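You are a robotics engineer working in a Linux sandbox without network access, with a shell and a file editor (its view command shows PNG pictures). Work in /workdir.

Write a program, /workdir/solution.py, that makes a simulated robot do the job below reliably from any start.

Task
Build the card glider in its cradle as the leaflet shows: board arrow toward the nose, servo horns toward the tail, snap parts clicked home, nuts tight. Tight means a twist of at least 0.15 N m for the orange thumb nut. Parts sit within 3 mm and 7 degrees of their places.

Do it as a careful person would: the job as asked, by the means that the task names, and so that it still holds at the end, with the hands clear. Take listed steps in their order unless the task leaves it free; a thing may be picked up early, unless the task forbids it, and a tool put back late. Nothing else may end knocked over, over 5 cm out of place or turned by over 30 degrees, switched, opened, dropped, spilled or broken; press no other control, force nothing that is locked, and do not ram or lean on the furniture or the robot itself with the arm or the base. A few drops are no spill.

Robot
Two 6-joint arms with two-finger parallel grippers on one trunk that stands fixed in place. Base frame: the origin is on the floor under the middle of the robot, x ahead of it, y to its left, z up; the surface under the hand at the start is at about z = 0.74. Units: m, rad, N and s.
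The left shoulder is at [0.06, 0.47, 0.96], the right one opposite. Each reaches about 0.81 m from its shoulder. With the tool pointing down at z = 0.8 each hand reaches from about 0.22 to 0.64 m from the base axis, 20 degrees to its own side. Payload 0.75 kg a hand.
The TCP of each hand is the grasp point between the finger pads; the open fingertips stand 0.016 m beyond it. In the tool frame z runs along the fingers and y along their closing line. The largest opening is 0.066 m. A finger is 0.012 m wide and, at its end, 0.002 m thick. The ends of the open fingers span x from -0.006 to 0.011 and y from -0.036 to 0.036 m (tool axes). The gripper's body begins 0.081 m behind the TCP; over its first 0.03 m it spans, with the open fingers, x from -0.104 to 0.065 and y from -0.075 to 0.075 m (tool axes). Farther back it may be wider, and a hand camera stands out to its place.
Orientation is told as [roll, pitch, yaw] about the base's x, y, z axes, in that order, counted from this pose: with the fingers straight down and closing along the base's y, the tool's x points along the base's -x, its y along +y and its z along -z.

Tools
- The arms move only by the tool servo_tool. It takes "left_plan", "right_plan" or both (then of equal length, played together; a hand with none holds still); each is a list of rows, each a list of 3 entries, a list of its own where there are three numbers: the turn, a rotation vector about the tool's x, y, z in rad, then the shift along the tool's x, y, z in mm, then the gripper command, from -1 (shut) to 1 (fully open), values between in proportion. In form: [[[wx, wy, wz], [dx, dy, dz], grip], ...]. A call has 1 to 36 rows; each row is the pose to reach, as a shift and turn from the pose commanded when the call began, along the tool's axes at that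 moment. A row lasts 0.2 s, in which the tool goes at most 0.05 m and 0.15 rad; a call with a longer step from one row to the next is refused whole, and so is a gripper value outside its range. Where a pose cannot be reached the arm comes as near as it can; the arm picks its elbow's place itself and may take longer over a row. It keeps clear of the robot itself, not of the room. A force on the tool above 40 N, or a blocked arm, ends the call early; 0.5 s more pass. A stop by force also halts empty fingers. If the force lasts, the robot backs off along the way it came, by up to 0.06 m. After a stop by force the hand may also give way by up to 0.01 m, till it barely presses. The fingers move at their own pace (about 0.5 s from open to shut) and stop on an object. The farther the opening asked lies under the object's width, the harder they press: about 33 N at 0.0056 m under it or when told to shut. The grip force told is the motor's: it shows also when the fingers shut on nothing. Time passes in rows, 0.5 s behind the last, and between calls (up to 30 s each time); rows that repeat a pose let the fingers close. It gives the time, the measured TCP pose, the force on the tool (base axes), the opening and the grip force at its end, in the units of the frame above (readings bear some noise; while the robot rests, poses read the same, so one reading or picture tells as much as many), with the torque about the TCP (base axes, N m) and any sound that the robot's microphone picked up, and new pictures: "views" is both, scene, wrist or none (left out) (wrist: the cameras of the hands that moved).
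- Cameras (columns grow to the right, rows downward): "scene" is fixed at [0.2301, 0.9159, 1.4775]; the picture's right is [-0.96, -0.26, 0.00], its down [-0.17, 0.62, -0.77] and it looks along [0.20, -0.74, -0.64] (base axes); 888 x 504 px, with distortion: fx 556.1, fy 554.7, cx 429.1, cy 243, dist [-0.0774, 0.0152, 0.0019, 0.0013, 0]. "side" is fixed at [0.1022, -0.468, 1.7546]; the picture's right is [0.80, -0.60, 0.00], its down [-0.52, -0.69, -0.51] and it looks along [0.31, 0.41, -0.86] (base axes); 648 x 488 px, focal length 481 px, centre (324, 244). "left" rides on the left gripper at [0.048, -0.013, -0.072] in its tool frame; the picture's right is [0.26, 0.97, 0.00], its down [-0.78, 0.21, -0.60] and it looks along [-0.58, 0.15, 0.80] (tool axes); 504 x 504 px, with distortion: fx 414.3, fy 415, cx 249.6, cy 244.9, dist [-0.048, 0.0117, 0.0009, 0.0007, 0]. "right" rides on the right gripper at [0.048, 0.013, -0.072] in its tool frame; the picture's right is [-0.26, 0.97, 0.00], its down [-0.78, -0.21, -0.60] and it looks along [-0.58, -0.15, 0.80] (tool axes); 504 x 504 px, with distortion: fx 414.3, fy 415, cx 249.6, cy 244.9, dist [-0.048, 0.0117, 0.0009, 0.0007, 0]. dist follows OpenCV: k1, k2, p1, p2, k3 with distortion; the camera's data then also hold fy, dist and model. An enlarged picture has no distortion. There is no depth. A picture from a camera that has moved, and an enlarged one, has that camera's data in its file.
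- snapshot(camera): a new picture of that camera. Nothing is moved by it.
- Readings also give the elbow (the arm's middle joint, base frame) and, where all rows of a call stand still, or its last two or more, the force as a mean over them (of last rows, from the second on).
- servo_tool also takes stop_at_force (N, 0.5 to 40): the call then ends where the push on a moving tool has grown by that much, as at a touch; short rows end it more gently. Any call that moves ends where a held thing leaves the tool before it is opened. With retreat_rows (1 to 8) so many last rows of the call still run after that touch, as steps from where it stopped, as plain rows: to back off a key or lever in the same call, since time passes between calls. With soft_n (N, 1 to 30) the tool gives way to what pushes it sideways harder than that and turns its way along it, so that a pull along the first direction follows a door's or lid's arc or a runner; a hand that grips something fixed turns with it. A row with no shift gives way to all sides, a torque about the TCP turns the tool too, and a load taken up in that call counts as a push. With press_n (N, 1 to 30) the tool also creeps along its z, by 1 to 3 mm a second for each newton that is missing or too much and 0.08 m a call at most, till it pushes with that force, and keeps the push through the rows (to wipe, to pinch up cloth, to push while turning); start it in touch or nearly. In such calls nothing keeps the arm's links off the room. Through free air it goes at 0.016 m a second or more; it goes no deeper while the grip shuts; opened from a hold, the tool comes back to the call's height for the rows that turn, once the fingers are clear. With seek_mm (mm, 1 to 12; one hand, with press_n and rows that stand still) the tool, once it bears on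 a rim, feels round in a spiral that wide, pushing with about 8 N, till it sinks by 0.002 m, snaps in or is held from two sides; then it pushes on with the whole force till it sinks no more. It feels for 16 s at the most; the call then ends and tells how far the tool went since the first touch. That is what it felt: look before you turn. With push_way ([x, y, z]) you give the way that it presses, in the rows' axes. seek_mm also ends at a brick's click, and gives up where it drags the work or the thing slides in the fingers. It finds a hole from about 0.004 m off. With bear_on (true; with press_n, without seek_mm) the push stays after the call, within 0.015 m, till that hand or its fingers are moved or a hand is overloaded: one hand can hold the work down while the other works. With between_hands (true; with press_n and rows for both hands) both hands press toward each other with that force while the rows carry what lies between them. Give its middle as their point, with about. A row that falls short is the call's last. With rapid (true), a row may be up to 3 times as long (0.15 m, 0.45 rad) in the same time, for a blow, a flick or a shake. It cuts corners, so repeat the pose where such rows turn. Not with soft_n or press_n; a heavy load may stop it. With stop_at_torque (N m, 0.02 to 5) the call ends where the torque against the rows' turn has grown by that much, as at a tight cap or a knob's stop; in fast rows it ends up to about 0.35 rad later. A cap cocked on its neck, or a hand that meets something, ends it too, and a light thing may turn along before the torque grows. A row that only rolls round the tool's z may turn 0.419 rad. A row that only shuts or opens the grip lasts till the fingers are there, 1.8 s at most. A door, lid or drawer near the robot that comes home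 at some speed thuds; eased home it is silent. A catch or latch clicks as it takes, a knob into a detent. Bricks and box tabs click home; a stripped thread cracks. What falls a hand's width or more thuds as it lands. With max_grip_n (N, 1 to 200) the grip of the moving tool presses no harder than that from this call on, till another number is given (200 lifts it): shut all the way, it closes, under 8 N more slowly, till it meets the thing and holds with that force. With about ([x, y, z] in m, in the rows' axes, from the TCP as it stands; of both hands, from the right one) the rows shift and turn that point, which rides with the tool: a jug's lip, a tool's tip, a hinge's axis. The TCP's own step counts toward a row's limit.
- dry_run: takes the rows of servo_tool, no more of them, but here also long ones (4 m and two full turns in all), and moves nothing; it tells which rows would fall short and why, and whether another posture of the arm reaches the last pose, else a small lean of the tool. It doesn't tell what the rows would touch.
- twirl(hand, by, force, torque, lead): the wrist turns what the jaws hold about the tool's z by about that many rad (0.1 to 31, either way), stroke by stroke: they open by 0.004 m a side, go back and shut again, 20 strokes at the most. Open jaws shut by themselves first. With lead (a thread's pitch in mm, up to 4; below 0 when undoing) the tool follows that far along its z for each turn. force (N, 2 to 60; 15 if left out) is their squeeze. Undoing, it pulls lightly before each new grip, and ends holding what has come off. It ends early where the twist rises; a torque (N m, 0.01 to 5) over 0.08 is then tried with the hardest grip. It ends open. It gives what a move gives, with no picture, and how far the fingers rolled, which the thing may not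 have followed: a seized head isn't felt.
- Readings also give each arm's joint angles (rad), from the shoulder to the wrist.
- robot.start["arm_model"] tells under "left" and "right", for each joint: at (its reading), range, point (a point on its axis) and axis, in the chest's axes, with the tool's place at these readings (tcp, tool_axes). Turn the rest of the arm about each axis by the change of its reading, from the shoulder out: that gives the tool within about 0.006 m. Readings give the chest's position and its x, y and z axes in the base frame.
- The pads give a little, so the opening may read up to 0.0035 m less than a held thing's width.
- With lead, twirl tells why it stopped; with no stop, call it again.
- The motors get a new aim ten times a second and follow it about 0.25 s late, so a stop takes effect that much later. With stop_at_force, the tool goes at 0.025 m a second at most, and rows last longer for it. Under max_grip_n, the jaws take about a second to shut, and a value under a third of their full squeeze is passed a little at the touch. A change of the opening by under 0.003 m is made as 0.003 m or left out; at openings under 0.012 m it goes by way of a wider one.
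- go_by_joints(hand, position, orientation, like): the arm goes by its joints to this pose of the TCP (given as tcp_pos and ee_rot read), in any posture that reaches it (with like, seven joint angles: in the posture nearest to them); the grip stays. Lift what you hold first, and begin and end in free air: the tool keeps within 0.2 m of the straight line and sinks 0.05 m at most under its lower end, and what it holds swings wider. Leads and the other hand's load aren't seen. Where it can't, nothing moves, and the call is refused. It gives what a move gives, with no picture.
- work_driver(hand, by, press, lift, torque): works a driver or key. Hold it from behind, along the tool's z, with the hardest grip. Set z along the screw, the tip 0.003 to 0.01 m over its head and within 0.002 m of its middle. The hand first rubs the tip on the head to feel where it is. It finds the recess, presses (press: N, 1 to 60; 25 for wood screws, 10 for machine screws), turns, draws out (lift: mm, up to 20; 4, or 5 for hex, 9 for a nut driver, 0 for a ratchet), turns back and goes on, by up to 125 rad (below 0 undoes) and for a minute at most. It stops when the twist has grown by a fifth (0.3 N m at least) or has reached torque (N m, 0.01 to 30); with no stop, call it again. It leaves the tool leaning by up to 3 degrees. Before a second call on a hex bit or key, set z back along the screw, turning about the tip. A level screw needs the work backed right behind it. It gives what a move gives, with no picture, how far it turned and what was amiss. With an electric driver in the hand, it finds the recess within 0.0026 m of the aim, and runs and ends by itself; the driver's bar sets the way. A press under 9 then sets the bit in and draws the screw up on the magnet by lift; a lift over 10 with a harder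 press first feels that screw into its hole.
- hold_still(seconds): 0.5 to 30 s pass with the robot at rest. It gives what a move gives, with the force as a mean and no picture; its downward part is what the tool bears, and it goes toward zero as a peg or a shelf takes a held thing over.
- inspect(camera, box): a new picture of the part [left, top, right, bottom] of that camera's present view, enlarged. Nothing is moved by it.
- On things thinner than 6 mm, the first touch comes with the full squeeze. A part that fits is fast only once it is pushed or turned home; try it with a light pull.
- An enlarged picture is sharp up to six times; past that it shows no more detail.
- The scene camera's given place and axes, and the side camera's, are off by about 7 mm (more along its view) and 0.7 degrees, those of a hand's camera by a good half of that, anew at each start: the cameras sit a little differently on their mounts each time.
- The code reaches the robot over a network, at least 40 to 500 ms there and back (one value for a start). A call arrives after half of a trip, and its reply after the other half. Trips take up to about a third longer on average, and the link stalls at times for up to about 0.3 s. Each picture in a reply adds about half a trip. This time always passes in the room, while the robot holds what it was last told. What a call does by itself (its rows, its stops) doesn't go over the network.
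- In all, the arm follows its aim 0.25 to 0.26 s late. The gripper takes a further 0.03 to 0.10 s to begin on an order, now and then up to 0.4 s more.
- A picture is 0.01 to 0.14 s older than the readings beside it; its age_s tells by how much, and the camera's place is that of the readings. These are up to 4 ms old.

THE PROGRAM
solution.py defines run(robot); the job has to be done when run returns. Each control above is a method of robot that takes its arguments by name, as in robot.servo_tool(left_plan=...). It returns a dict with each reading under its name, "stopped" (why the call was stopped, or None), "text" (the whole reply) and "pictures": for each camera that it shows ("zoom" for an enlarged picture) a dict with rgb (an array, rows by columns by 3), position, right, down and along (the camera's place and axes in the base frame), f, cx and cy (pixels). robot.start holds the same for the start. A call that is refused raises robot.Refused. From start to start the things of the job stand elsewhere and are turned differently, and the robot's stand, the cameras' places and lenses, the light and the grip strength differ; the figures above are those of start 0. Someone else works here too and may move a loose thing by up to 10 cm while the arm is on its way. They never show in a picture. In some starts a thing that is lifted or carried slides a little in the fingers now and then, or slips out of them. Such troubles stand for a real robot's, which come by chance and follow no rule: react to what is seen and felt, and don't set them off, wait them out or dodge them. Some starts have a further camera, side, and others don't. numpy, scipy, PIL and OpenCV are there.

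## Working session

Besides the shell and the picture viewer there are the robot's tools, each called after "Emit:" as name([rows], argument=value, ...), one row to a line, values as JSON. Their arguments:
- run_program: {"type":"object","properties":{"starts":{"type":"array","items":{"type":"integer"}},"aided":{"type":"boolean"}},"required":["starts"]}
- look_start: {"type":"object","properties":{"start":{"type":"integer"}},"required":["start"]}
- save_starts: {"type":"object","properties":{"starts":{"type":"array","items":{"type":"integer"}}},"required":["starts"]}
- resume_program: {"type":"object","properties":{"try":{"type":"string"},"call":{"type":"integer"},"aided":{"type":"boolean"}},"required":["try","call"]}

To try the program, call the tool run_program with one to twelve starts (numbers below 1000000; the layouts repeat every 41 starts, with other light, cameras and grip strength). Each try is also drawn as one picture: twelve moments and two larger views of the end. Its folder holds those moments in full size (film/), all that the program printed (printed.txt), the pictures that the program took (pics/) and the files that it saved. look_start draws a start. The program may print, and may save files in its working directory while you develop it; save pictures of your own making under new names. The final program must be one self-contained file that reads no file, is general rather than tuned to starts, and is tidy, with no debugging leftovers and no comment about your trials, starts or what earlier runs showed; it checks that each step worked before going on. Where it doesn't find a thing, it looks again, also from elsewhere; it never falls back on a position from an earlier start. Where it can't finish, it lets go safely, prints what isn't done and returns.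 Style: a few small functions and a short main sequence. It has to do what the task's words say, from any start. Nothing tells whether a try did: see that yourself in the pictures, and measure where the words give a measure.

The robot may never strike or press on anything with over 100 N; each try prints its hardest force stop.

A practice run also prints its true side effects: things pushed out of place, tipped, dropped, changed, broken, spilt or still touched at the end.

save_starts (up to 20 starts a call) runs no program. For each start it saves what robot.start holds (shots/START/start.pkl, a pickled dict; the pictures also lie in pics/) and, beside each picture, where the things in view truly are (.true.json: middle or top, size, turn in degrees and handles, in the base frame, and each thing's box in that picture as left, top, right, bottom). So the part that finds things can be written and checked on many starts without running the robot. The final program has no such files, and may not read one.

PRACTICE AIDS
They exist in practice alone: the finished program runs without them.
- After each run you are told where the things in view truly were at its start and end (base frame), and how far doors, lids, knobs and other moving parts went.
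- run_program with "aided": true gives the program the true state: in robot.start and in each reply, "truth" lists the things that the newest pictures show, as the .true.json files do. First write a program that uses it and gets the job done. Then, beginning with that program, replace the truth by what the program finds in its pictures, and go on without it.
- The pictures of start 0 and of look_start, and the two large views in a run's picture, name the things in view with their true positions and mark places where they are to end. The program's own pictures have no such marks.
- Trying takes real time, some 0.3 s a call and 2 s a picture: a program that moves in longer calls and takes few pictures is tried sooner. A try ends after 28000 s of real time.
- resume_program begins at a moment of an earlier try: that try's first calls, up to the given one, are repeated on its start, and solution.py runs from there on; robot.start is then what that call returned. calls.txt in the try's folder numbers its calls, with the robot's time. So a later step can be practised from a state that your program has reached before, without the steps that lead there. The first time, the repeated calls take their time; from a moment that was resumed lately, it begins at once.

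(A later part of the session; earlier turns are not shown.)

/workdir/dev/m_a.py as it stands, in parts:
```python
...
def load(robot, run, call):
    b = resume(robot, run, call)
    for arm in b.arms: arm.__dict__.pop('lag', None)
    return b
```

```bash
cd /workdir && cat dev/hooks.py dev/build.py dev/env.py dev/m_a.py dev/m_b.py dev/py; cat tmp/top.py tmp/t5.py tmp/t6.py; tail -80 runs/017_start3/log.txt; tail -5 runs/017_start3/calls.txt
```

```text
# ---- dev hooks
import pickle, time, copy, sys, os
from PIL import Image
np.set_printoptions(linewidth=220, suppress=True, precision=2)
DEV = {'calls': 0, 'pics': 0, 'clock': 0.0, 't0': time.time(), 'save': True, 'truth': None, 'shows': True}
def fmt(x):
    if isinstance(x, np.ndarray) and x.shape == (6,): return '[%.2f %.2f %.2f | %.2f %.2f %.2f]' % tuple(np.r_[x[:3], x[3:] / DEG])
    if isinstance(x, (float, np.floating)): return '%.2f' % x
    return str(x)
def log(*a): print('%4d p%03d %5.0fs' % (DEV['calls'], DEV['pics'] - 1, DEV['clock']), *map(fmt, a), flush=True, file=LOG)
LOG = open('log.txt', 'a') if '/runs/' in os.getcwd() else sys.stdout
def overlay(picture, scene, others, k=2):
    im = cv2.resize(picture.rgb, None, fx=k, fy=k, interpolation=cv2.INTER_CUBIC)
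    for i, (sh, w) in enumerate(scene):
        e = Edges(picture, sh, w, scene[:i] + scene[i + 1:] + [o for o in others if not any(o[0] is s[0] and norm(o[1][:3, 3] - s[1][:3, 3]) < 12 for s in scene)], 4)
        for u in e.at: cv2.circle(im, tuple(int(x) for x in np.round(((u + 0.5) * k - 0.5) * 8)), 8, [(255, 0, 0), (255, 255, 0), (0, 255, 255), (255, 0, 255)][i % 4], -1, cv2.LINE_AA, 3)
    return Image.fromarray(im).rotate(180)
def show(picture, scene, others, tag):
    if DEV['shows']:
        os.makedirs('ov', exist_ok=True); overlay(picture, scene, others).save('ov/p%03d_%s.jpg' % (picture.number, tag.replace(' ', '_')), quality=85)
_pinit = Picture.__init__
def _pic(self, data, arm):
    _pinit(self, data, arm); self.rgb = np.asarray(data['rgb'], np.uint8); self.number = DEV['pics']; DEV['pics'] += 1
    if DEV['save']:
        os.makedirs('rec', exist_ok=True)
        d = dict(data); d['rgb'] = cv2.imencode('.png', self.rgb)[1]
        pickle.dump({'data': d, 'side': arm.side, 'state': dump_state(DEV['bench'])}, open('rec/p%03d.pkl' % self.number, 'wb'))
Picture.__init__ = _pic
class Spy:
    def __init__(s, robot): s.r = robot; s.start = robot.start; s.Refused = robot.Refused
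    def __getattr__(s, name):
        def call(**kw):
            r = getattr(s.r, name)(**kw); DEV['calls'] += 1; DEV['clock'] = r.get('clock', DEV['clock']); DEV['last'] = r
            if r.get('truth'): DEV['truth'] = r['truth']
            extra = [l for l in r['text'].split('\n') if l and not l.startswith(('clock', 'left_', 'right_', 'chest', 'pictures', 'truth')) and 'joints allow a turn' not in l]
            if extra or r.get('stopped'): log('   >>', name, r.get('stopped'), ' / '.join(l for l in extra if l != r.get('stopped'))[:400])
            return r
        return call
def dump_part(p): return None if p is None else {k: v for k, v in p.__dict__.items() if k != 'shape'}
def load_part(d):
    if d is None: return None
    p = Part.__new__(Part); p.__dict__.update(d); p.shape = SHAPES[p.kind]; return p
def dump_state(b):
    return copy.deepcopy({'cal': b.calibration.__dict__, 'loose': [dump_part(p) for p in b.loose], 'fitted': [dump_part(p) for p in b.fitted],
            'rest': {k: v for k, v in b.__dict__.items() if k not in ('robot', 'calibration', 'arms', 'loose', 'fitted')},
            'arms': [{k: (dump_part(v) if k == 'held' else v) for k, v in a.__dict__.items() if k not in ('robot', 'calibration')} for a in b.arms],
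            'dev': {k: DEV[k] for k in ('calls', 'pics', 'truth')}})
def load_state(d, robot=None):
    d = copy.deepcopy(d); b = Bench.__new__(Bench); b.robot = robot; b.calibration = Calibration(); b.calibration.__dict__.update(d['cal']); b.__dict__.update(d['rest'])
    b.loose, b.fitted = [load_part(p) for p in d['loose']], [load_part(p) for p in d['fitted']]; b.arms = []
    for s in d['arms']:
        a = Arm.__new__(Arm); a.__dict__.update(s); a.held = load_part(a.held); a.robot = robot; a.calibration = b.calibration; b.arms.append(a)
    DEV.update(d['dev']); DEV['bench'] = b
    return b
def checkpoint(b, tag=''):
    os.makedirs('ck', exist_ok=True); pickle.dump(dump_state(b), open('ck/c%d.pkl' % DEV['calls'], 'wb')); log('CHECKPOINT', tag, 'real %.0f cpu %.0f' % (time.time() - DEV['t0'], time.process_time()))
_binit = Bench.__init__
def _bench(self, robot):
    _binit(self, Spy(robot)); DEV['bench'] = self; DEV['truth'] = robot.start.get('truth')
Bench.__init__ = _bench
def load_pic(f):
    d = pickle.load(open(f, 'rb')); b = load_state(d['state']); d['data']['rgb'] = cv2.imdecode(d['data']['rgb'], 1); DEV['save'] = False
    return b, Picture(d['data'], b.arms[d['side'] == 'right'])
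NAMES = {'glider control board': 'board', 'glider receiver': 'receiver', 'glider battery': 'battery', 'glider tail boom': 'boom', 'glider servo': 'servo', 'card tailplane': 'tailplane', 'card tail fin': 'fin', 'left card wing': 'left wing', 'right card wing': 'right wing', 'orange thumb nut': 'nut', 'clear glider hatch': 'hatch', 'glider nose': 'nose'}
def truth_error(p, truth):
    ts = [t for t in truth if NAMES.get(t['name']) == p.kind]
    if not ts: return None
    t = min(ts, key=lambda t: norm(1000 * np.array(t['centre']) - p.middle)); m = 360 / SYMMETRY.get(p.kind, 1)
    return np.r_[p.middle - 1000 * np.array(t['centre']), (np.arctan2(p.where[1, 0], p.where[0, 0]) / DEG - t['yaw'] + m / 2) % m - m / 2, np.arccos(np.clip(p.where[2, 2], -1, 1)) / DEG - t['tilt']]

_play = Arm.play
TRACE = open('trace.pkl', 'ab') if '/runs/' in os.getcwd() else None
def _traced(self, aims, views='none', **options):
    before, was = self.joints, self.aim; r = _play(self, aims, views, **options)
    if TRACE: pickle.dump({'call': DEV['calls'], 'side': self.side, 'was': was, 'aims': np.array(aims), 'before': before, 'joints': self.joints, 'q': r[self.side + '_joint angles'], 'F': r[self.side + '_force'], 'T': r[self.side + '_ft_torque'], 'clock': r['clock'], 'opt': options, 'w': self.opening, 'tag': DEV.get('tag')}, TRACE); TRACE.flush()
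    return r
Arm.play = _traced
def load_trace(run):
    out = []; f = open(f'/workdir/runs/{run}/trace.pkl', 'rb')
    while True:
        try: out.append(pickle.load(f))
        except EOFError: return out
def resume(robot, run, call):
    return load_state(pickle.load(open(f'/workdir/runs/{run}/ck/c{call}.pkl', 'rb')), Spy(robot))
"""usage: build.py [devmain]  -> solution.py (final when no argument)"""
import sys,glob,re
def source(dev):
    s=''.join(open(f).read() for f in sorted(glob.glob('/workdir/src/*.py')))
    if not dev: s=''.join(l for l in s.splitlines(True) if not l.rstrip().endswith('#D'))
    return s
if __name__=='__main__':
    dev=len(sys.argv)>1
    s=source(dev)
    if dev:
        s="import os\nfor _k in ('OMP_NUM_THREADS','OPENBLAS_NUM_THREADS'): os.environ[_k]='1'\n"+s+open('/workdir/dev/hooks.py').read()
        if sys.argv[1]!='-': s+=open(sys.argv[1]).read()
    open('/workdir/solution.py','w').write(s.rstrip()+'\n'); compile(s,'solution.py','exec'); print(len(s.splitlines()),'lines')
import sys,glob,os,json
for _k in ('OMP_NUM_THREADS','OPENBLAS_NUM_THREADS'): os.environ[_k]='1'
sys.path.insert(0,'/workdir/dev')
from build import source
from mont import mont
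open('/workdir/tmp/_dev.py','w').write(source(True)+open('/workdir/dev/hooks.py').read())
exec(compile(open('/workdir/tmp/_dev.py').read(),'/workdir/tmp/_dev.py','exec'))
def truth_of(start): 
    out=[]
    for f in sorted(glob.glob(f'/workdir/shots/{start%41}/pics/*.true.json')):
        for t in json.load(open(f))['things']:
            if not any(t['name']==o['name'] and t['centre']==o['centre'] for o in out): out.append(t)
    return out
class Refused(Exception): pass
class Fake:
    """kinematic stand-in"""
    Refused=Refused
    def __init__(s,start=0):
        s.start=pickle.load(open(f'/workdir/shots/{start}/start.pkl','rb')); s.r=dict(s.start); s.r['text']=''; s.t=0
    def servo_tool(s,views='none',**kw):
        for h in ('left','right'):
            if h+'_plan' in kw:
                rows=kw[h+'_plan']; w,d,g=rows[-1]; s.t+=0.5+0.2*len(rows)
                prev=np.eye(4)
                for w_,d_,_ in rows:
                    P=nudge(np.r_[d_,w_]); e=gap(prev,P); assert norm(e[:3])<=50 and norm(e[3:])<=0.15,e; prev=P
                P=pose(1000*np.array(s.r[h+'_tcp_pos']),Rotation.from_euler('xyz',s.r[h+'_ee_rot']).as_matrix())@DOWN@nudge(np.r_[d,w])@inv(DOWN)
                s.r=dict(s.r); s.r[h+'_tcp_pos']=P[:3,3]/1000; s.r[h+'_ee_rot']=Rotation.from_matrix(P[:3,:3]).as_euler('xyz'); s.r[h+'_gripper_width']=(g+1)*0.033; s.r['clock']=s.t
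        return s.r
def do_step(b, kind, base, at, entry):
    checkpoint(b, kind)
    frame = b.cradle if base == 'fuselage' else b.cradle @ next(p for p in b.fitted if p.kind == 'boom').where
    for part in [p for p in b.loose if p.kind == kind]:
        chain = plan(b, part, twins(kind, frame @ shift(*at)))
        if chain and len(chain) == 2: break
    else: log('no direct plan'); return
    arm = chain[0].arm; seat = inv(frame) @ chain[1].where
    log('PLAN', arm.side, [round(s.cost, 1) for s in chain], np.round(arm.joints_for(chain[1].tool), 2).tolist())
    take(b, part, chain[0])
    sight_held(b, arm.look())
    travel(b, arm, shift(z=entry + 25) @ frame @ seat @ inv(arm.in_hand))
    goal = sight_seat(b, arm, base, seat)
    arm.follow(arm.line(shift(z=entry + 8) @ goal), 0.4)
    goal = sight_seat(b, arm, base, seat); point = carry(arm.in_hand, MATE.get(kind, (0, 0, 0)))
    checkpoint(b, 'lined up')
    if enter(arm, goal, point, entry): push_home(arm, goal, point)
    sight_seat(b, arm, base, seat)
    let_go(arm, chain[1].opening)
    part.where = inv(b.cradle) @ frame @ seat; b.fitted.append(part)
    arm.set_grip(WIDEST); pic = arm.look(); t = sight_base(b, pic, base) @ seat
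    f = Fit(pic, part.shape, t, doubt(2, 2), b.around(pic, but=part), (24, 10, 5)); log('FINAL', f.score, gap(t, f.where)); show(pic, [(part.shape, f.where)], b.around(pic, but=part), 'final')
MATE = {'boom': (69.5, 0, 0), 'nose': (-14, 0, 0)}
def load(robot, run, call):
    b = resume(robot, run, call)
    for arm in b.arms: arm.__dict__.pop('lag', None)
    return b
def do_step(b, kind, base, at, entry):
    checkpoint(b, kind)
    frame = b.cradle if base == 'fuselage' else b.cradle @ next(p for p in b.fitted if p.kind == 'boom').where
    for part in [p for p in b.loose if p.kind == kind]:
        chain = plan(b, part, twins(kind, frame @ shift(*at)))
        if chain and len(chain) == 2: break
    else: log('no direct plan'); return
    arm = chain[0].arm; seat = inv(frame) @ chain[1].where
    log('PLAN', arm.side, [round(s.cost, 1) for s in chain], np.round(arm.joints_for(chain[1].tool), 2).tolist())
    take(b, part, chain[0])
    sight_held(b, arm.look())
    travel(b, arm, shift(z=entry + 25) @ frame @ seat @ inv(arm.in_hand))
    goal = sight_seat(b, arm, base, seat)
    arm.follow(arm.line(shift(z=entry + 8) @ goal), 0.4)
    goal = sight_seat(b, arm, base, seat); point = carry(arm.in_hand, MATE.get(kind, (0, 0, 0)))
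    checkpoint(b, 'lined up')
    if enter(arm, goal, point, entry): push_home(arm, goal, point)
    sight_seat(b, arm, base, seat)
    let_go(arm, chain[1].opening)
    part.where = inv(b.cradle) @ frame @ seat; b.fitted.append(part)
    arm.set_grip(WIDEST); pic = arm.look(); t = sight_base(b, pic, base) @ seat
    f = Fit(pic, part.shape, t, doubt(2, 2), b.around(pic, but=part), (24, 10, 5)); log('FINAL', f.score, gap(t, f.where)); show(pic, [(part.shape, f.where)], b.around(pic, but=part), 'final')
MATE = {'boom': (69.5, 0, 0), 'nose': (-14, 0, 0)}
def load(robot, run, call):
    b = resume(robot, run, call)
    for arm in b.arms: arm.__dict__.pop('lag', None)
    return b
def run(robot):
    b = load(robot, '011_start3', 47)
    for s in STEPS[:4]: do_step(b, *s)
    checkpoint(b)
#!/bin/bash
ulimit -v 2500000
PYTHONPATH=$PYTHONPATH:/workdir/dev exec python "$@"
from env import *
def top(b,extra=(),k=1.6,box=((170,860),(-560,660))):
    (x0,x1),(y0,y1)=box; im=np.full((int((x1-x0)*k),int((y1-y0)*k),3),(70,110,90),np.uint8)
    S=[(carry(w,s),np.exp(LOG_RGB[list(TINTS).index(c)])*(90,125,105)) for sh,w in list(b.things()[1:])+list(extra) for c,g in sh.by_colour.items() for s in g]
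    for s,c in sorted(S,key=lambda e:e[0][:,2].max()):
        h=cv2.convexHull(np.int32(np.c_[(y1-s[:,1])*k,(x1-s[:,0])*k]*8)); cv2.fillConvexPoly(im,h,np.clip(c,0,255).tolist(),cv2.LINE_AA,3); cv2.polylines(im,[h],True,(0,0,0),1,cv2.LINE_AA,3)
    return Image.fromarray(im)
if __name__=='__main__':
    b=load_state(pickle.load(open(sys.argv[1],'rb'))); top(b,k=0.85).save('/workdir/tmp/a.png')
from env import *
os.chdir('/workdir/tmp'); DEV['shows']=False
print(len(hand_points(30)[0]))
SEATS=[('board',(-4,0,33)),('receiver',(-54,0,25)),('battery',(48,0,25)),('boom',(-170.5,0,29)),('servo',(-45,57,32.2)),('servo',(-45,-57,32.2)),('servo',(-181,0,32)),('servo',(-137,0,32)),('tailplane',(-230,0,51)),('fin',(-230,0,61)),('left wing',(18,58,43)),('right wing',(18,-58,43)),('nut',(33,58,53)),('nut',(33,-58,53)),('hatch',(0,0,48)),('nose',(115,0,29))]
for st in map(int,sys.argv[1:]):
    b=load_state(pickle.load(open(glob.glob(f'/workdir/runs/010_start{st}/ck/*')[0],'rb')))
    b.loose=[p for p in b.loose if abs(truth_error(p,truth_of(st))[:2]).max()<25]
    for kind,at in SEATS:
        t=time.time(); seats=twins(kind,b.cradle@shift(*at)); ms=[(plan(b,p,seats),p) for p in b.loose if p.kind==kind]
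        if not ms: print(kind,'missing'); continue
        m,p=min(ms,key=lambda e:sum(s.cost for s in e[0])+len(e[0]) if e[0] else 1e9)
        print(st,kind,'%.1fs'%(time.time()-t),*['| %s w%d o%d c%.1f lean %.0f el %.2f'%(s.arm.side[0],s.grasp.width,s.opening,s.cost,np.arccos(-s.tool[2,2])/DEG*np.sign(s.tool[2,0]),s.arm.joints_for(s.tool)[2]) for s in m or ()])
        b.loose.remove(p); p.where=shift(*at); b.fitted.append(p)
from env import *
st=int(sys.argv[1]); kind=sys.argv[2]
b=load_state(pickle.load(open(glob.glob(f'/workdir/runs/010_start{st}/ck/*')[0],'rb')))
b.loose=[p for p in b.loose if abs(truth_error(p,truth_of(st))[:2]).max()<25]
def nm(sh): return {id(CRADLE):'cradle',id(LEAFLET):'leaflet',id(PLATFORM):'platform',**{id(v):k for k,v in SHAPES.items()}}[id(sh)]
for p in b.loose:
  if p.kind==kind and (kind!='servo' or p.middle[0]>500 and p.middle[1]<200):
    th=b.things(p); print(kind,p.middle)
    for s in stations(th,b.arms,grasps(kind),[p.where],True)[:9]:
        o=s.grasp.width+6; pts,mg=hand_points(o); w=carry(s.tool,pts); c=[(clearance([t],w)-mg) for t in th]; i=np.argmin([x.min() for x in c])
        print(' ',s.arm.side,s.grasp.width,'lean %.0f'%(np.arccos(-s.tool[2,2])/DEG*np.sign(s.tool[2,0])),'eff %.1f cost %.1f'%(s.effort,s.cost),s.arm.joints_for(s.tool).tolist().__class__(np.round(s.arm.joints_for(s.tool),2).tolist()),s.arm.strain(s.above),nm(th[i][0]),round(c[i].min(),1),pts[c[i].argmin()],'table',round((w[:,2]-740-mg).min(),1),pts[(w[:,2]-mg).argmin()])
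  95 p028   223s again receiver 0.62 [-4.13 -8.79 -0.58 | 0.04 -0.26 -0.73]
  97 p029   226s again receiver 0.63 [-0.73 0.00 -2.18 | 0.48 0.47 -0.22]
 103 p029   235s at grasp [1.31 -0.33 0.83 | 0.05 -0.08 -0.21]
 104 p029   236s shut 18.80 20
 106 p030   239s held receiver 0.66 229 [0.66 0.17 0.70 | 0.20 -0.41 0.01]
 106 p030   239s swing left False 70 14.33
 110 p031   251s cradle left 0.67 755 [-0.11 -0.13 -0.17 | 0.03 -0.17 -0.04] prior 1.81
 110 p031   251s held receiver 0.61 229 [0.04 0.08 -0.13 | -0.57 -0.13 -0.02]
 110 p031   251s OFF [-0.82 3.31 29.42 | 0.11 -0.68 -0.19]
 112 p032   254s cradle left 0.66 740 [0.04 -0.17 0.08 | 0.01 -0.10 0.05] prior 1.80
 112 p032   254s held receiver 0.52 229 [0.51 0.12 0.25 | -0.45 2.37 -0.31]
 112 p032   254s OFF [-1.63 2.93 12.39 | 2.69 -0.26 -0.25]
 112 p032   254s CHECKPOINT lined up real 180 cpu 13
 112 p032   254s    enter [-2.93 -1.62 12.39 | 0.26 2.69 -0.25] lead -0 [1.7, -1.8, 3.7]
 113 p032   256s    enter [-2.69 -0.27 11.32 | 0.44 2.64 -0.35] lead -1 [-6.0, 4.4, 2.8]
 114 p032   258s    enter [-0.33 0.49 11.05 | 0.52 2.05 0.04] lead -1 [3.3, -2.9, 2.9]
 115 p032   259s    enter [-0.01 1.13 8.88 | 0.68 2.00 0.05] lead -1 [-7.9, 6.8, 2.1]
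 116 p032   260s    enter [0.11 0.92 8.69 | 0.68 1.94 0.04] lead -2 [2.0, -0.3, 2.3]
 117 p032   262s    enter [0.01 1.02 8.49 | 0.68 1.94 0.04] lead -2 [1.5, -1.0, 3.1]
 118 p032   263s    enter [-0.19 1.02 8.20 | 0.67 1.94 0.15] lead -2 [-6.0, 4.9, 2.7]
 119 p032   265s    enter [0.56 0.51 8.43 | 0.88 1.40 0.17] lead -2 [-0.4, 1.3, 3.4]
 120 p032   266s    enter [0.88 0.14 8.24 | 0.77 1.29 0.14] lead 1 [0.7, 0.5, 2.8]
 121 p032   268s    enter [0.68 0.13 8.04 | 0.76 1.29 0.14] lead 1 [-0.1, 0.2, 3.5]
 122 p032   269s    enter [0.68 -0.33 7.73 | 0.65 1.24 0.12] lead 3 [0.4, 0.1, 3.6]
 123 p032   270s    enter [-0.24 -0.35 6.88 | 0.79 1.54 -0.26] lead 3 [-6.3, 5.7, 2.8]
 124 p032   272s    enter [-0.40 0.27 4.93 | 1.12 1.53 -0.21] lead 1 [-4.1, 4.6, 3.6]
 125 p032   273s    enter [0.16 -0.05 4.55 | 0.87 1.30 0.14] lead 4 [0.6, -0.6, 4.1]
 126 p032   275s    enter [0.37 -0.27 4.16 | 0.86 1.24 0.13] lead 6 [0.4, -0.5, 4.3]
 127 p032   276s    enter [0.25 -0.28 2.65 | 0.86 1.24 0.12] lead 6 [-0.9, 0.2, 4.2]
 128 p032   277s    slide [0.42 -0.50 0.35 | 0.86 1.25 0.11] lead 6 [-0.1, -0.4, 3.8]
 129 p032   278s    slide [0.42 -0.51 0.15 | 0.85 1.25 0.11] lead 6 [-0.8, 1.7, 3.9]
 130 p032   280s    push 5 [0.35 -0.43 -0.19 | 0.74 1.37 0.21] [0.0, 0.3, 7.1]
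 131 p032   281s    push 10 [-0.06 -0.05 -0.31 | 0.45 1.77 0.58] [-2.5, 2.8, 12.3]
 132 p032   283s    push 15 [-0.33 -0.00 -0.50 | 0.16 2.06 0.72] [2.4, -1.5, 19.0]
 133 p032   284s    push 20 [-0.51 0.01 -0.71 | -0.18 2.35 0.90] [6.1, -5.4, 23.0]
 134 p032   286s    push 25 [-0.58 0.05 -0.90 | -0.46 2.64 0.99] [0.5, 0.7, 26.9]
 135 p032   288s    push 30 [-0.67 -0.00 -1.15 | -0.63 2.77 0.91] [6.7, -5.8, 32.7]
 137 p033   290s cradle left 0.57 669 [0.15 0.03 -0.19 | 0.05 0.24 -0.11] prior 1.80
 137 p033   290s held receiver 0.64 208 [-0.46 -0.23 -0.20 | 0.58 -2.40 0.21]
 137 p033   290s OFF [-0.41 0.22 -0.36 | 0.58 1.73 1.34]
 141 p034   296s cradle left 0.66 1173 [-0.09 0.40 0.12 | -0.04 0.15 -0.09] prior 1.77
 141 p034   296s FINAL 0.56 [0.36 0.07 -0.25 | 0.78 -0.75 0.69]
 141 p034   296s CHECKPOINT battery real 250 cpu 16
 141 p034   296s PLAN right [np.float64(1.0), np.float64(1.3)] [1.01, 1.0, 0.93, -0.5, 0.99, 1.28]
 142 p034   299s swing left False 0 24.36
 144 p034   305s swing right False 0 46.82
 146 p035   309s again battery 0.64 [-4.90 10.79 -0.89 | 0.26 -0.08 0.84]
 148 p036   312s again battery 0.70 [-0.50 -0.90 -1.02 | -0.46 0.21 0.01]
 156 p036   324s at grasp [-1.24 -0.04 1.22 | -0.09 0.15 -0.29]
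 157 p036   325s shut 29.00 30
 159 p037   328s held battery 0.51 340 [-1.22 -0.09 1.64 | -0.07 0.24 -0.01]
 159 p037   328s swing right False 70 9.00
 161 p038   333s cradle right 0.71 227 [0.54 -0.80 0.30 | -0.09 0.18 0.26] prior 2.10
 161 p038   333s held battery 0.63 340 [-0.14 -0.04 -0.02 | -0.20 -0.03 -0.01]
 161 p038   333s OFF [-4.29 -1.74 29.88 | -0.05 -0.27 -0.02]
 163 p039   335s cradle right 0.65 307 [0.55 -0.65 -0.01 | 0.01 -0.01 0.11] prior 1.88
 163 p039   335s held battery 0.54 297 [0.07 -0.26 0.30 | 0.48 0.31 -0.01]
 163 p039   335s OFF [0.24 -0.80 10.90 | 0.13 0.26 0.43]
 163 p039   335s CHECKPOINT lined up real 304 cpu 20
 163 p039   335s    enter [-0.81 -0.24 10.90 | 0.26 -0.13 0.43] lead -1 [2.3, 3.6, 3.0]
 164 p039   338s    enter [-0.41 -0.38 9.69 | 0.36 -0.13 0.49] lead 2 [1.0, 2.5, 4.3]
 165 p039   339s    enter [-0.16 -1.93 7.03 | 0.02 -0.19 0.13] lead -1 [-10.6, -16.9, 3.2]
 166 p039   340s    enter [0.91 -0.09 6.94 | 0.78 -0.45 -0.36] lead -1 [1.2, 0.6, 3.5]
 167 p039   342s    enter [-0.10 -0.48 3.82 | 0.17 -0.19 0.10] lead -7 [-9.8, -17.1, 3.1]
 168 p039   343s    slide [-0.06 -0.52 0.00 | 0.08 -0.07 0.17] lead -8 [-10.8, -15.0, 4.5]
 169 p039   344s    slide [0.15 -0.37 0.00 | 0.17 -0.13 0.23] lead -7 [-10.1, -13.1, 4.7]
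 170 p039   346s    push 5 [0.15 -0.04 -0.07 | 0.39 0.32 0.04] [-3.6, -6.3, 9.9]
 171 p039   348s    push 10 [-0.13 -0.01 -0.53 | 0.54 0.72 0.06] [-1.8, -3.7, 14.9]
 172 p039   349s    push 15 [-0.33 -0.07 -0.63 | 0.81 1.40 -0.05] [-1.1, -4.2, 20.8]
 173 p039   351s    push 20 [-0.54 -0.19 -0.83 | 1.14 2.09 -0.14] [-3.5, -7.1, 25.0]
 174 p039   352s    push 25 [-0.87 -0.12 -1.27 | 1.53 3.05 -0.21] [0.3, -0.5, 30.3]
 175 p039   354s    push 30 [-1.28 -0.15 -1.44 | 1.96 4.38 0.07] [-1.4, -6.3, 33.8]
 177 p040   357s cradle right 0.69 257 [0.56 -0.59 0.17 | -0.13 0.01 -0.08] prior 1.83
 177 p040   357s held battery 0.49 283 [0.24 0.21 0.49 | -1.50 3.54 0.31]
 177 p040   357s OFF [0.31 -0.32 -0.40 | -0.85 0.28 -0.20]
 181 p041   363s cradle right 0.68 529 [0.58 -0.19 0.25 | 0.03 0.17 0.09] prior 1.81
 181 p041   363s FINAL 0.47 [-0.39 -2.31 2.11 | -0.04 0.07 0.02]
 181 p041   363s CHECKPOINT boom real 347 cpu 22
 181 p041   363s no direct plan
 181 p041   363s CHECKPOINT  real 349 cpu 25
177 356.9 s servo_tool
178 358.9 s servo_tool
179 360.7 s servo_tool
180 361.9 s servo_tool
181 362.7 s servo_tool
```

View /workdir/start0/pics/000_scene.png

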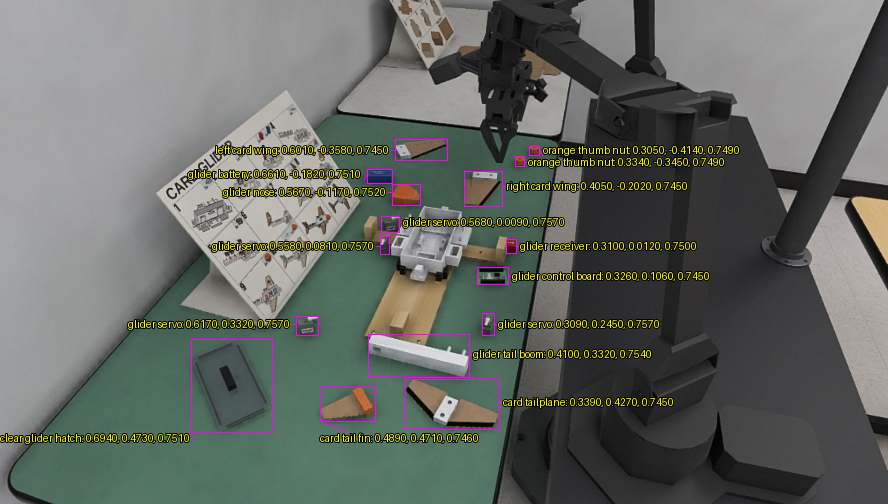

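```bash
cd /workdir && grep -h '>>' runs/017_start3/log.txt runs/016_start3/log.txt runs/015_start3/log.txt | head -20; dev/py - <<'E'
import pickle
d=pickle.load(open('/workdir/shots/0/start.pkl','rb')); print(list(d.keys())); print(d['text'][:300])
E
free -m; nproc
```

```text
  81 p025   196s    >> servo_tool None heard: snap
  72 p020   182s    >> servo_tool stopped in row 4 (left hand): the force on the tool passed its limit at 55 N (the readings are from after the stop); the commanded pose is now the measured one stops so far: 1, the hardest at 55 N
  73 p020   185s    >> servo_tool None stops so far: 1, the hardest at 55 N
  74 p020   187s    >> servo_tool None stops so far: 1, the hardest at 55 N
  75 p020   189s    >> servo_tool None stops so far: 1, the hardest at 55 N
  76 p020   191s    >> servo_tool None stops so far: 1, the hardest at 55 N
  77 p020   193s    >> servo_tool None stops so far: 1, the hardest at 55 N
  78 p020   195s    >> servo_tool None stops so far: 1, the hardest at 55 N
  79 p020   197s    >> servo_tool None stops so far: 1, the hardest at 55 N
  80 p020   198s    >> servo_tool stopped in row 3 (left hand): the force on the tool passed its limit at 44 N (the readings are from after the stop); the commanded pose is now the measured one stops so far: 2, the hardest at 55 N
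  81 p020   200s    >> servo_tool None stops so far: 2, the hardest at 55 N
  82 p020   202s    >> servo_tool None stops so far: 2, the hardest at 55 N
  83 p020   204s    >> servo_tool None stops so far: 2, the hardest at 55 N
  84 p020   206s    >> servo_tool None stops so far: 2, the hardest at 55 N
['stopped', 'text', 'clock', 'left_tcp_pos', 'left_ee_rot', 'left_force', 'left_ft_torque', 'left_gripper_width', 'left_gripper_force', 'left_joint angles', 'left_elbow', 'right_tcp_pos', 'right_ee_rot', 'right_force', 'right_ft_torque', 'right_gripper_width', 'right_gripper_force', 'right_joint angles', 'right_elbow', 'chest position', 'chest axes', 'pictures', 'arm_model']
clock: 0.0
left_tcp_pos: [0.3254, 0.138, 1.0557]
left_ee_rot: [0.012, 0.007, -0.002]
left_force: [0.3, -0.3, 0.7]
left_ft_torque: [0.06, -0.03, 0.0]
left_gripper_width: 0.066
left_gripper_force: 0.0
left_joint angles: [0.897, 0.237, 0.0, 1.274, -0.002, 1.644, 0.895]
left_elbow: [0.14, 0.3701, 1.238]
               total        used        free      shared  buff/cache   available
Mem:            3984         337        3638          13         228        3647
Swap:              0           0           0
2
```

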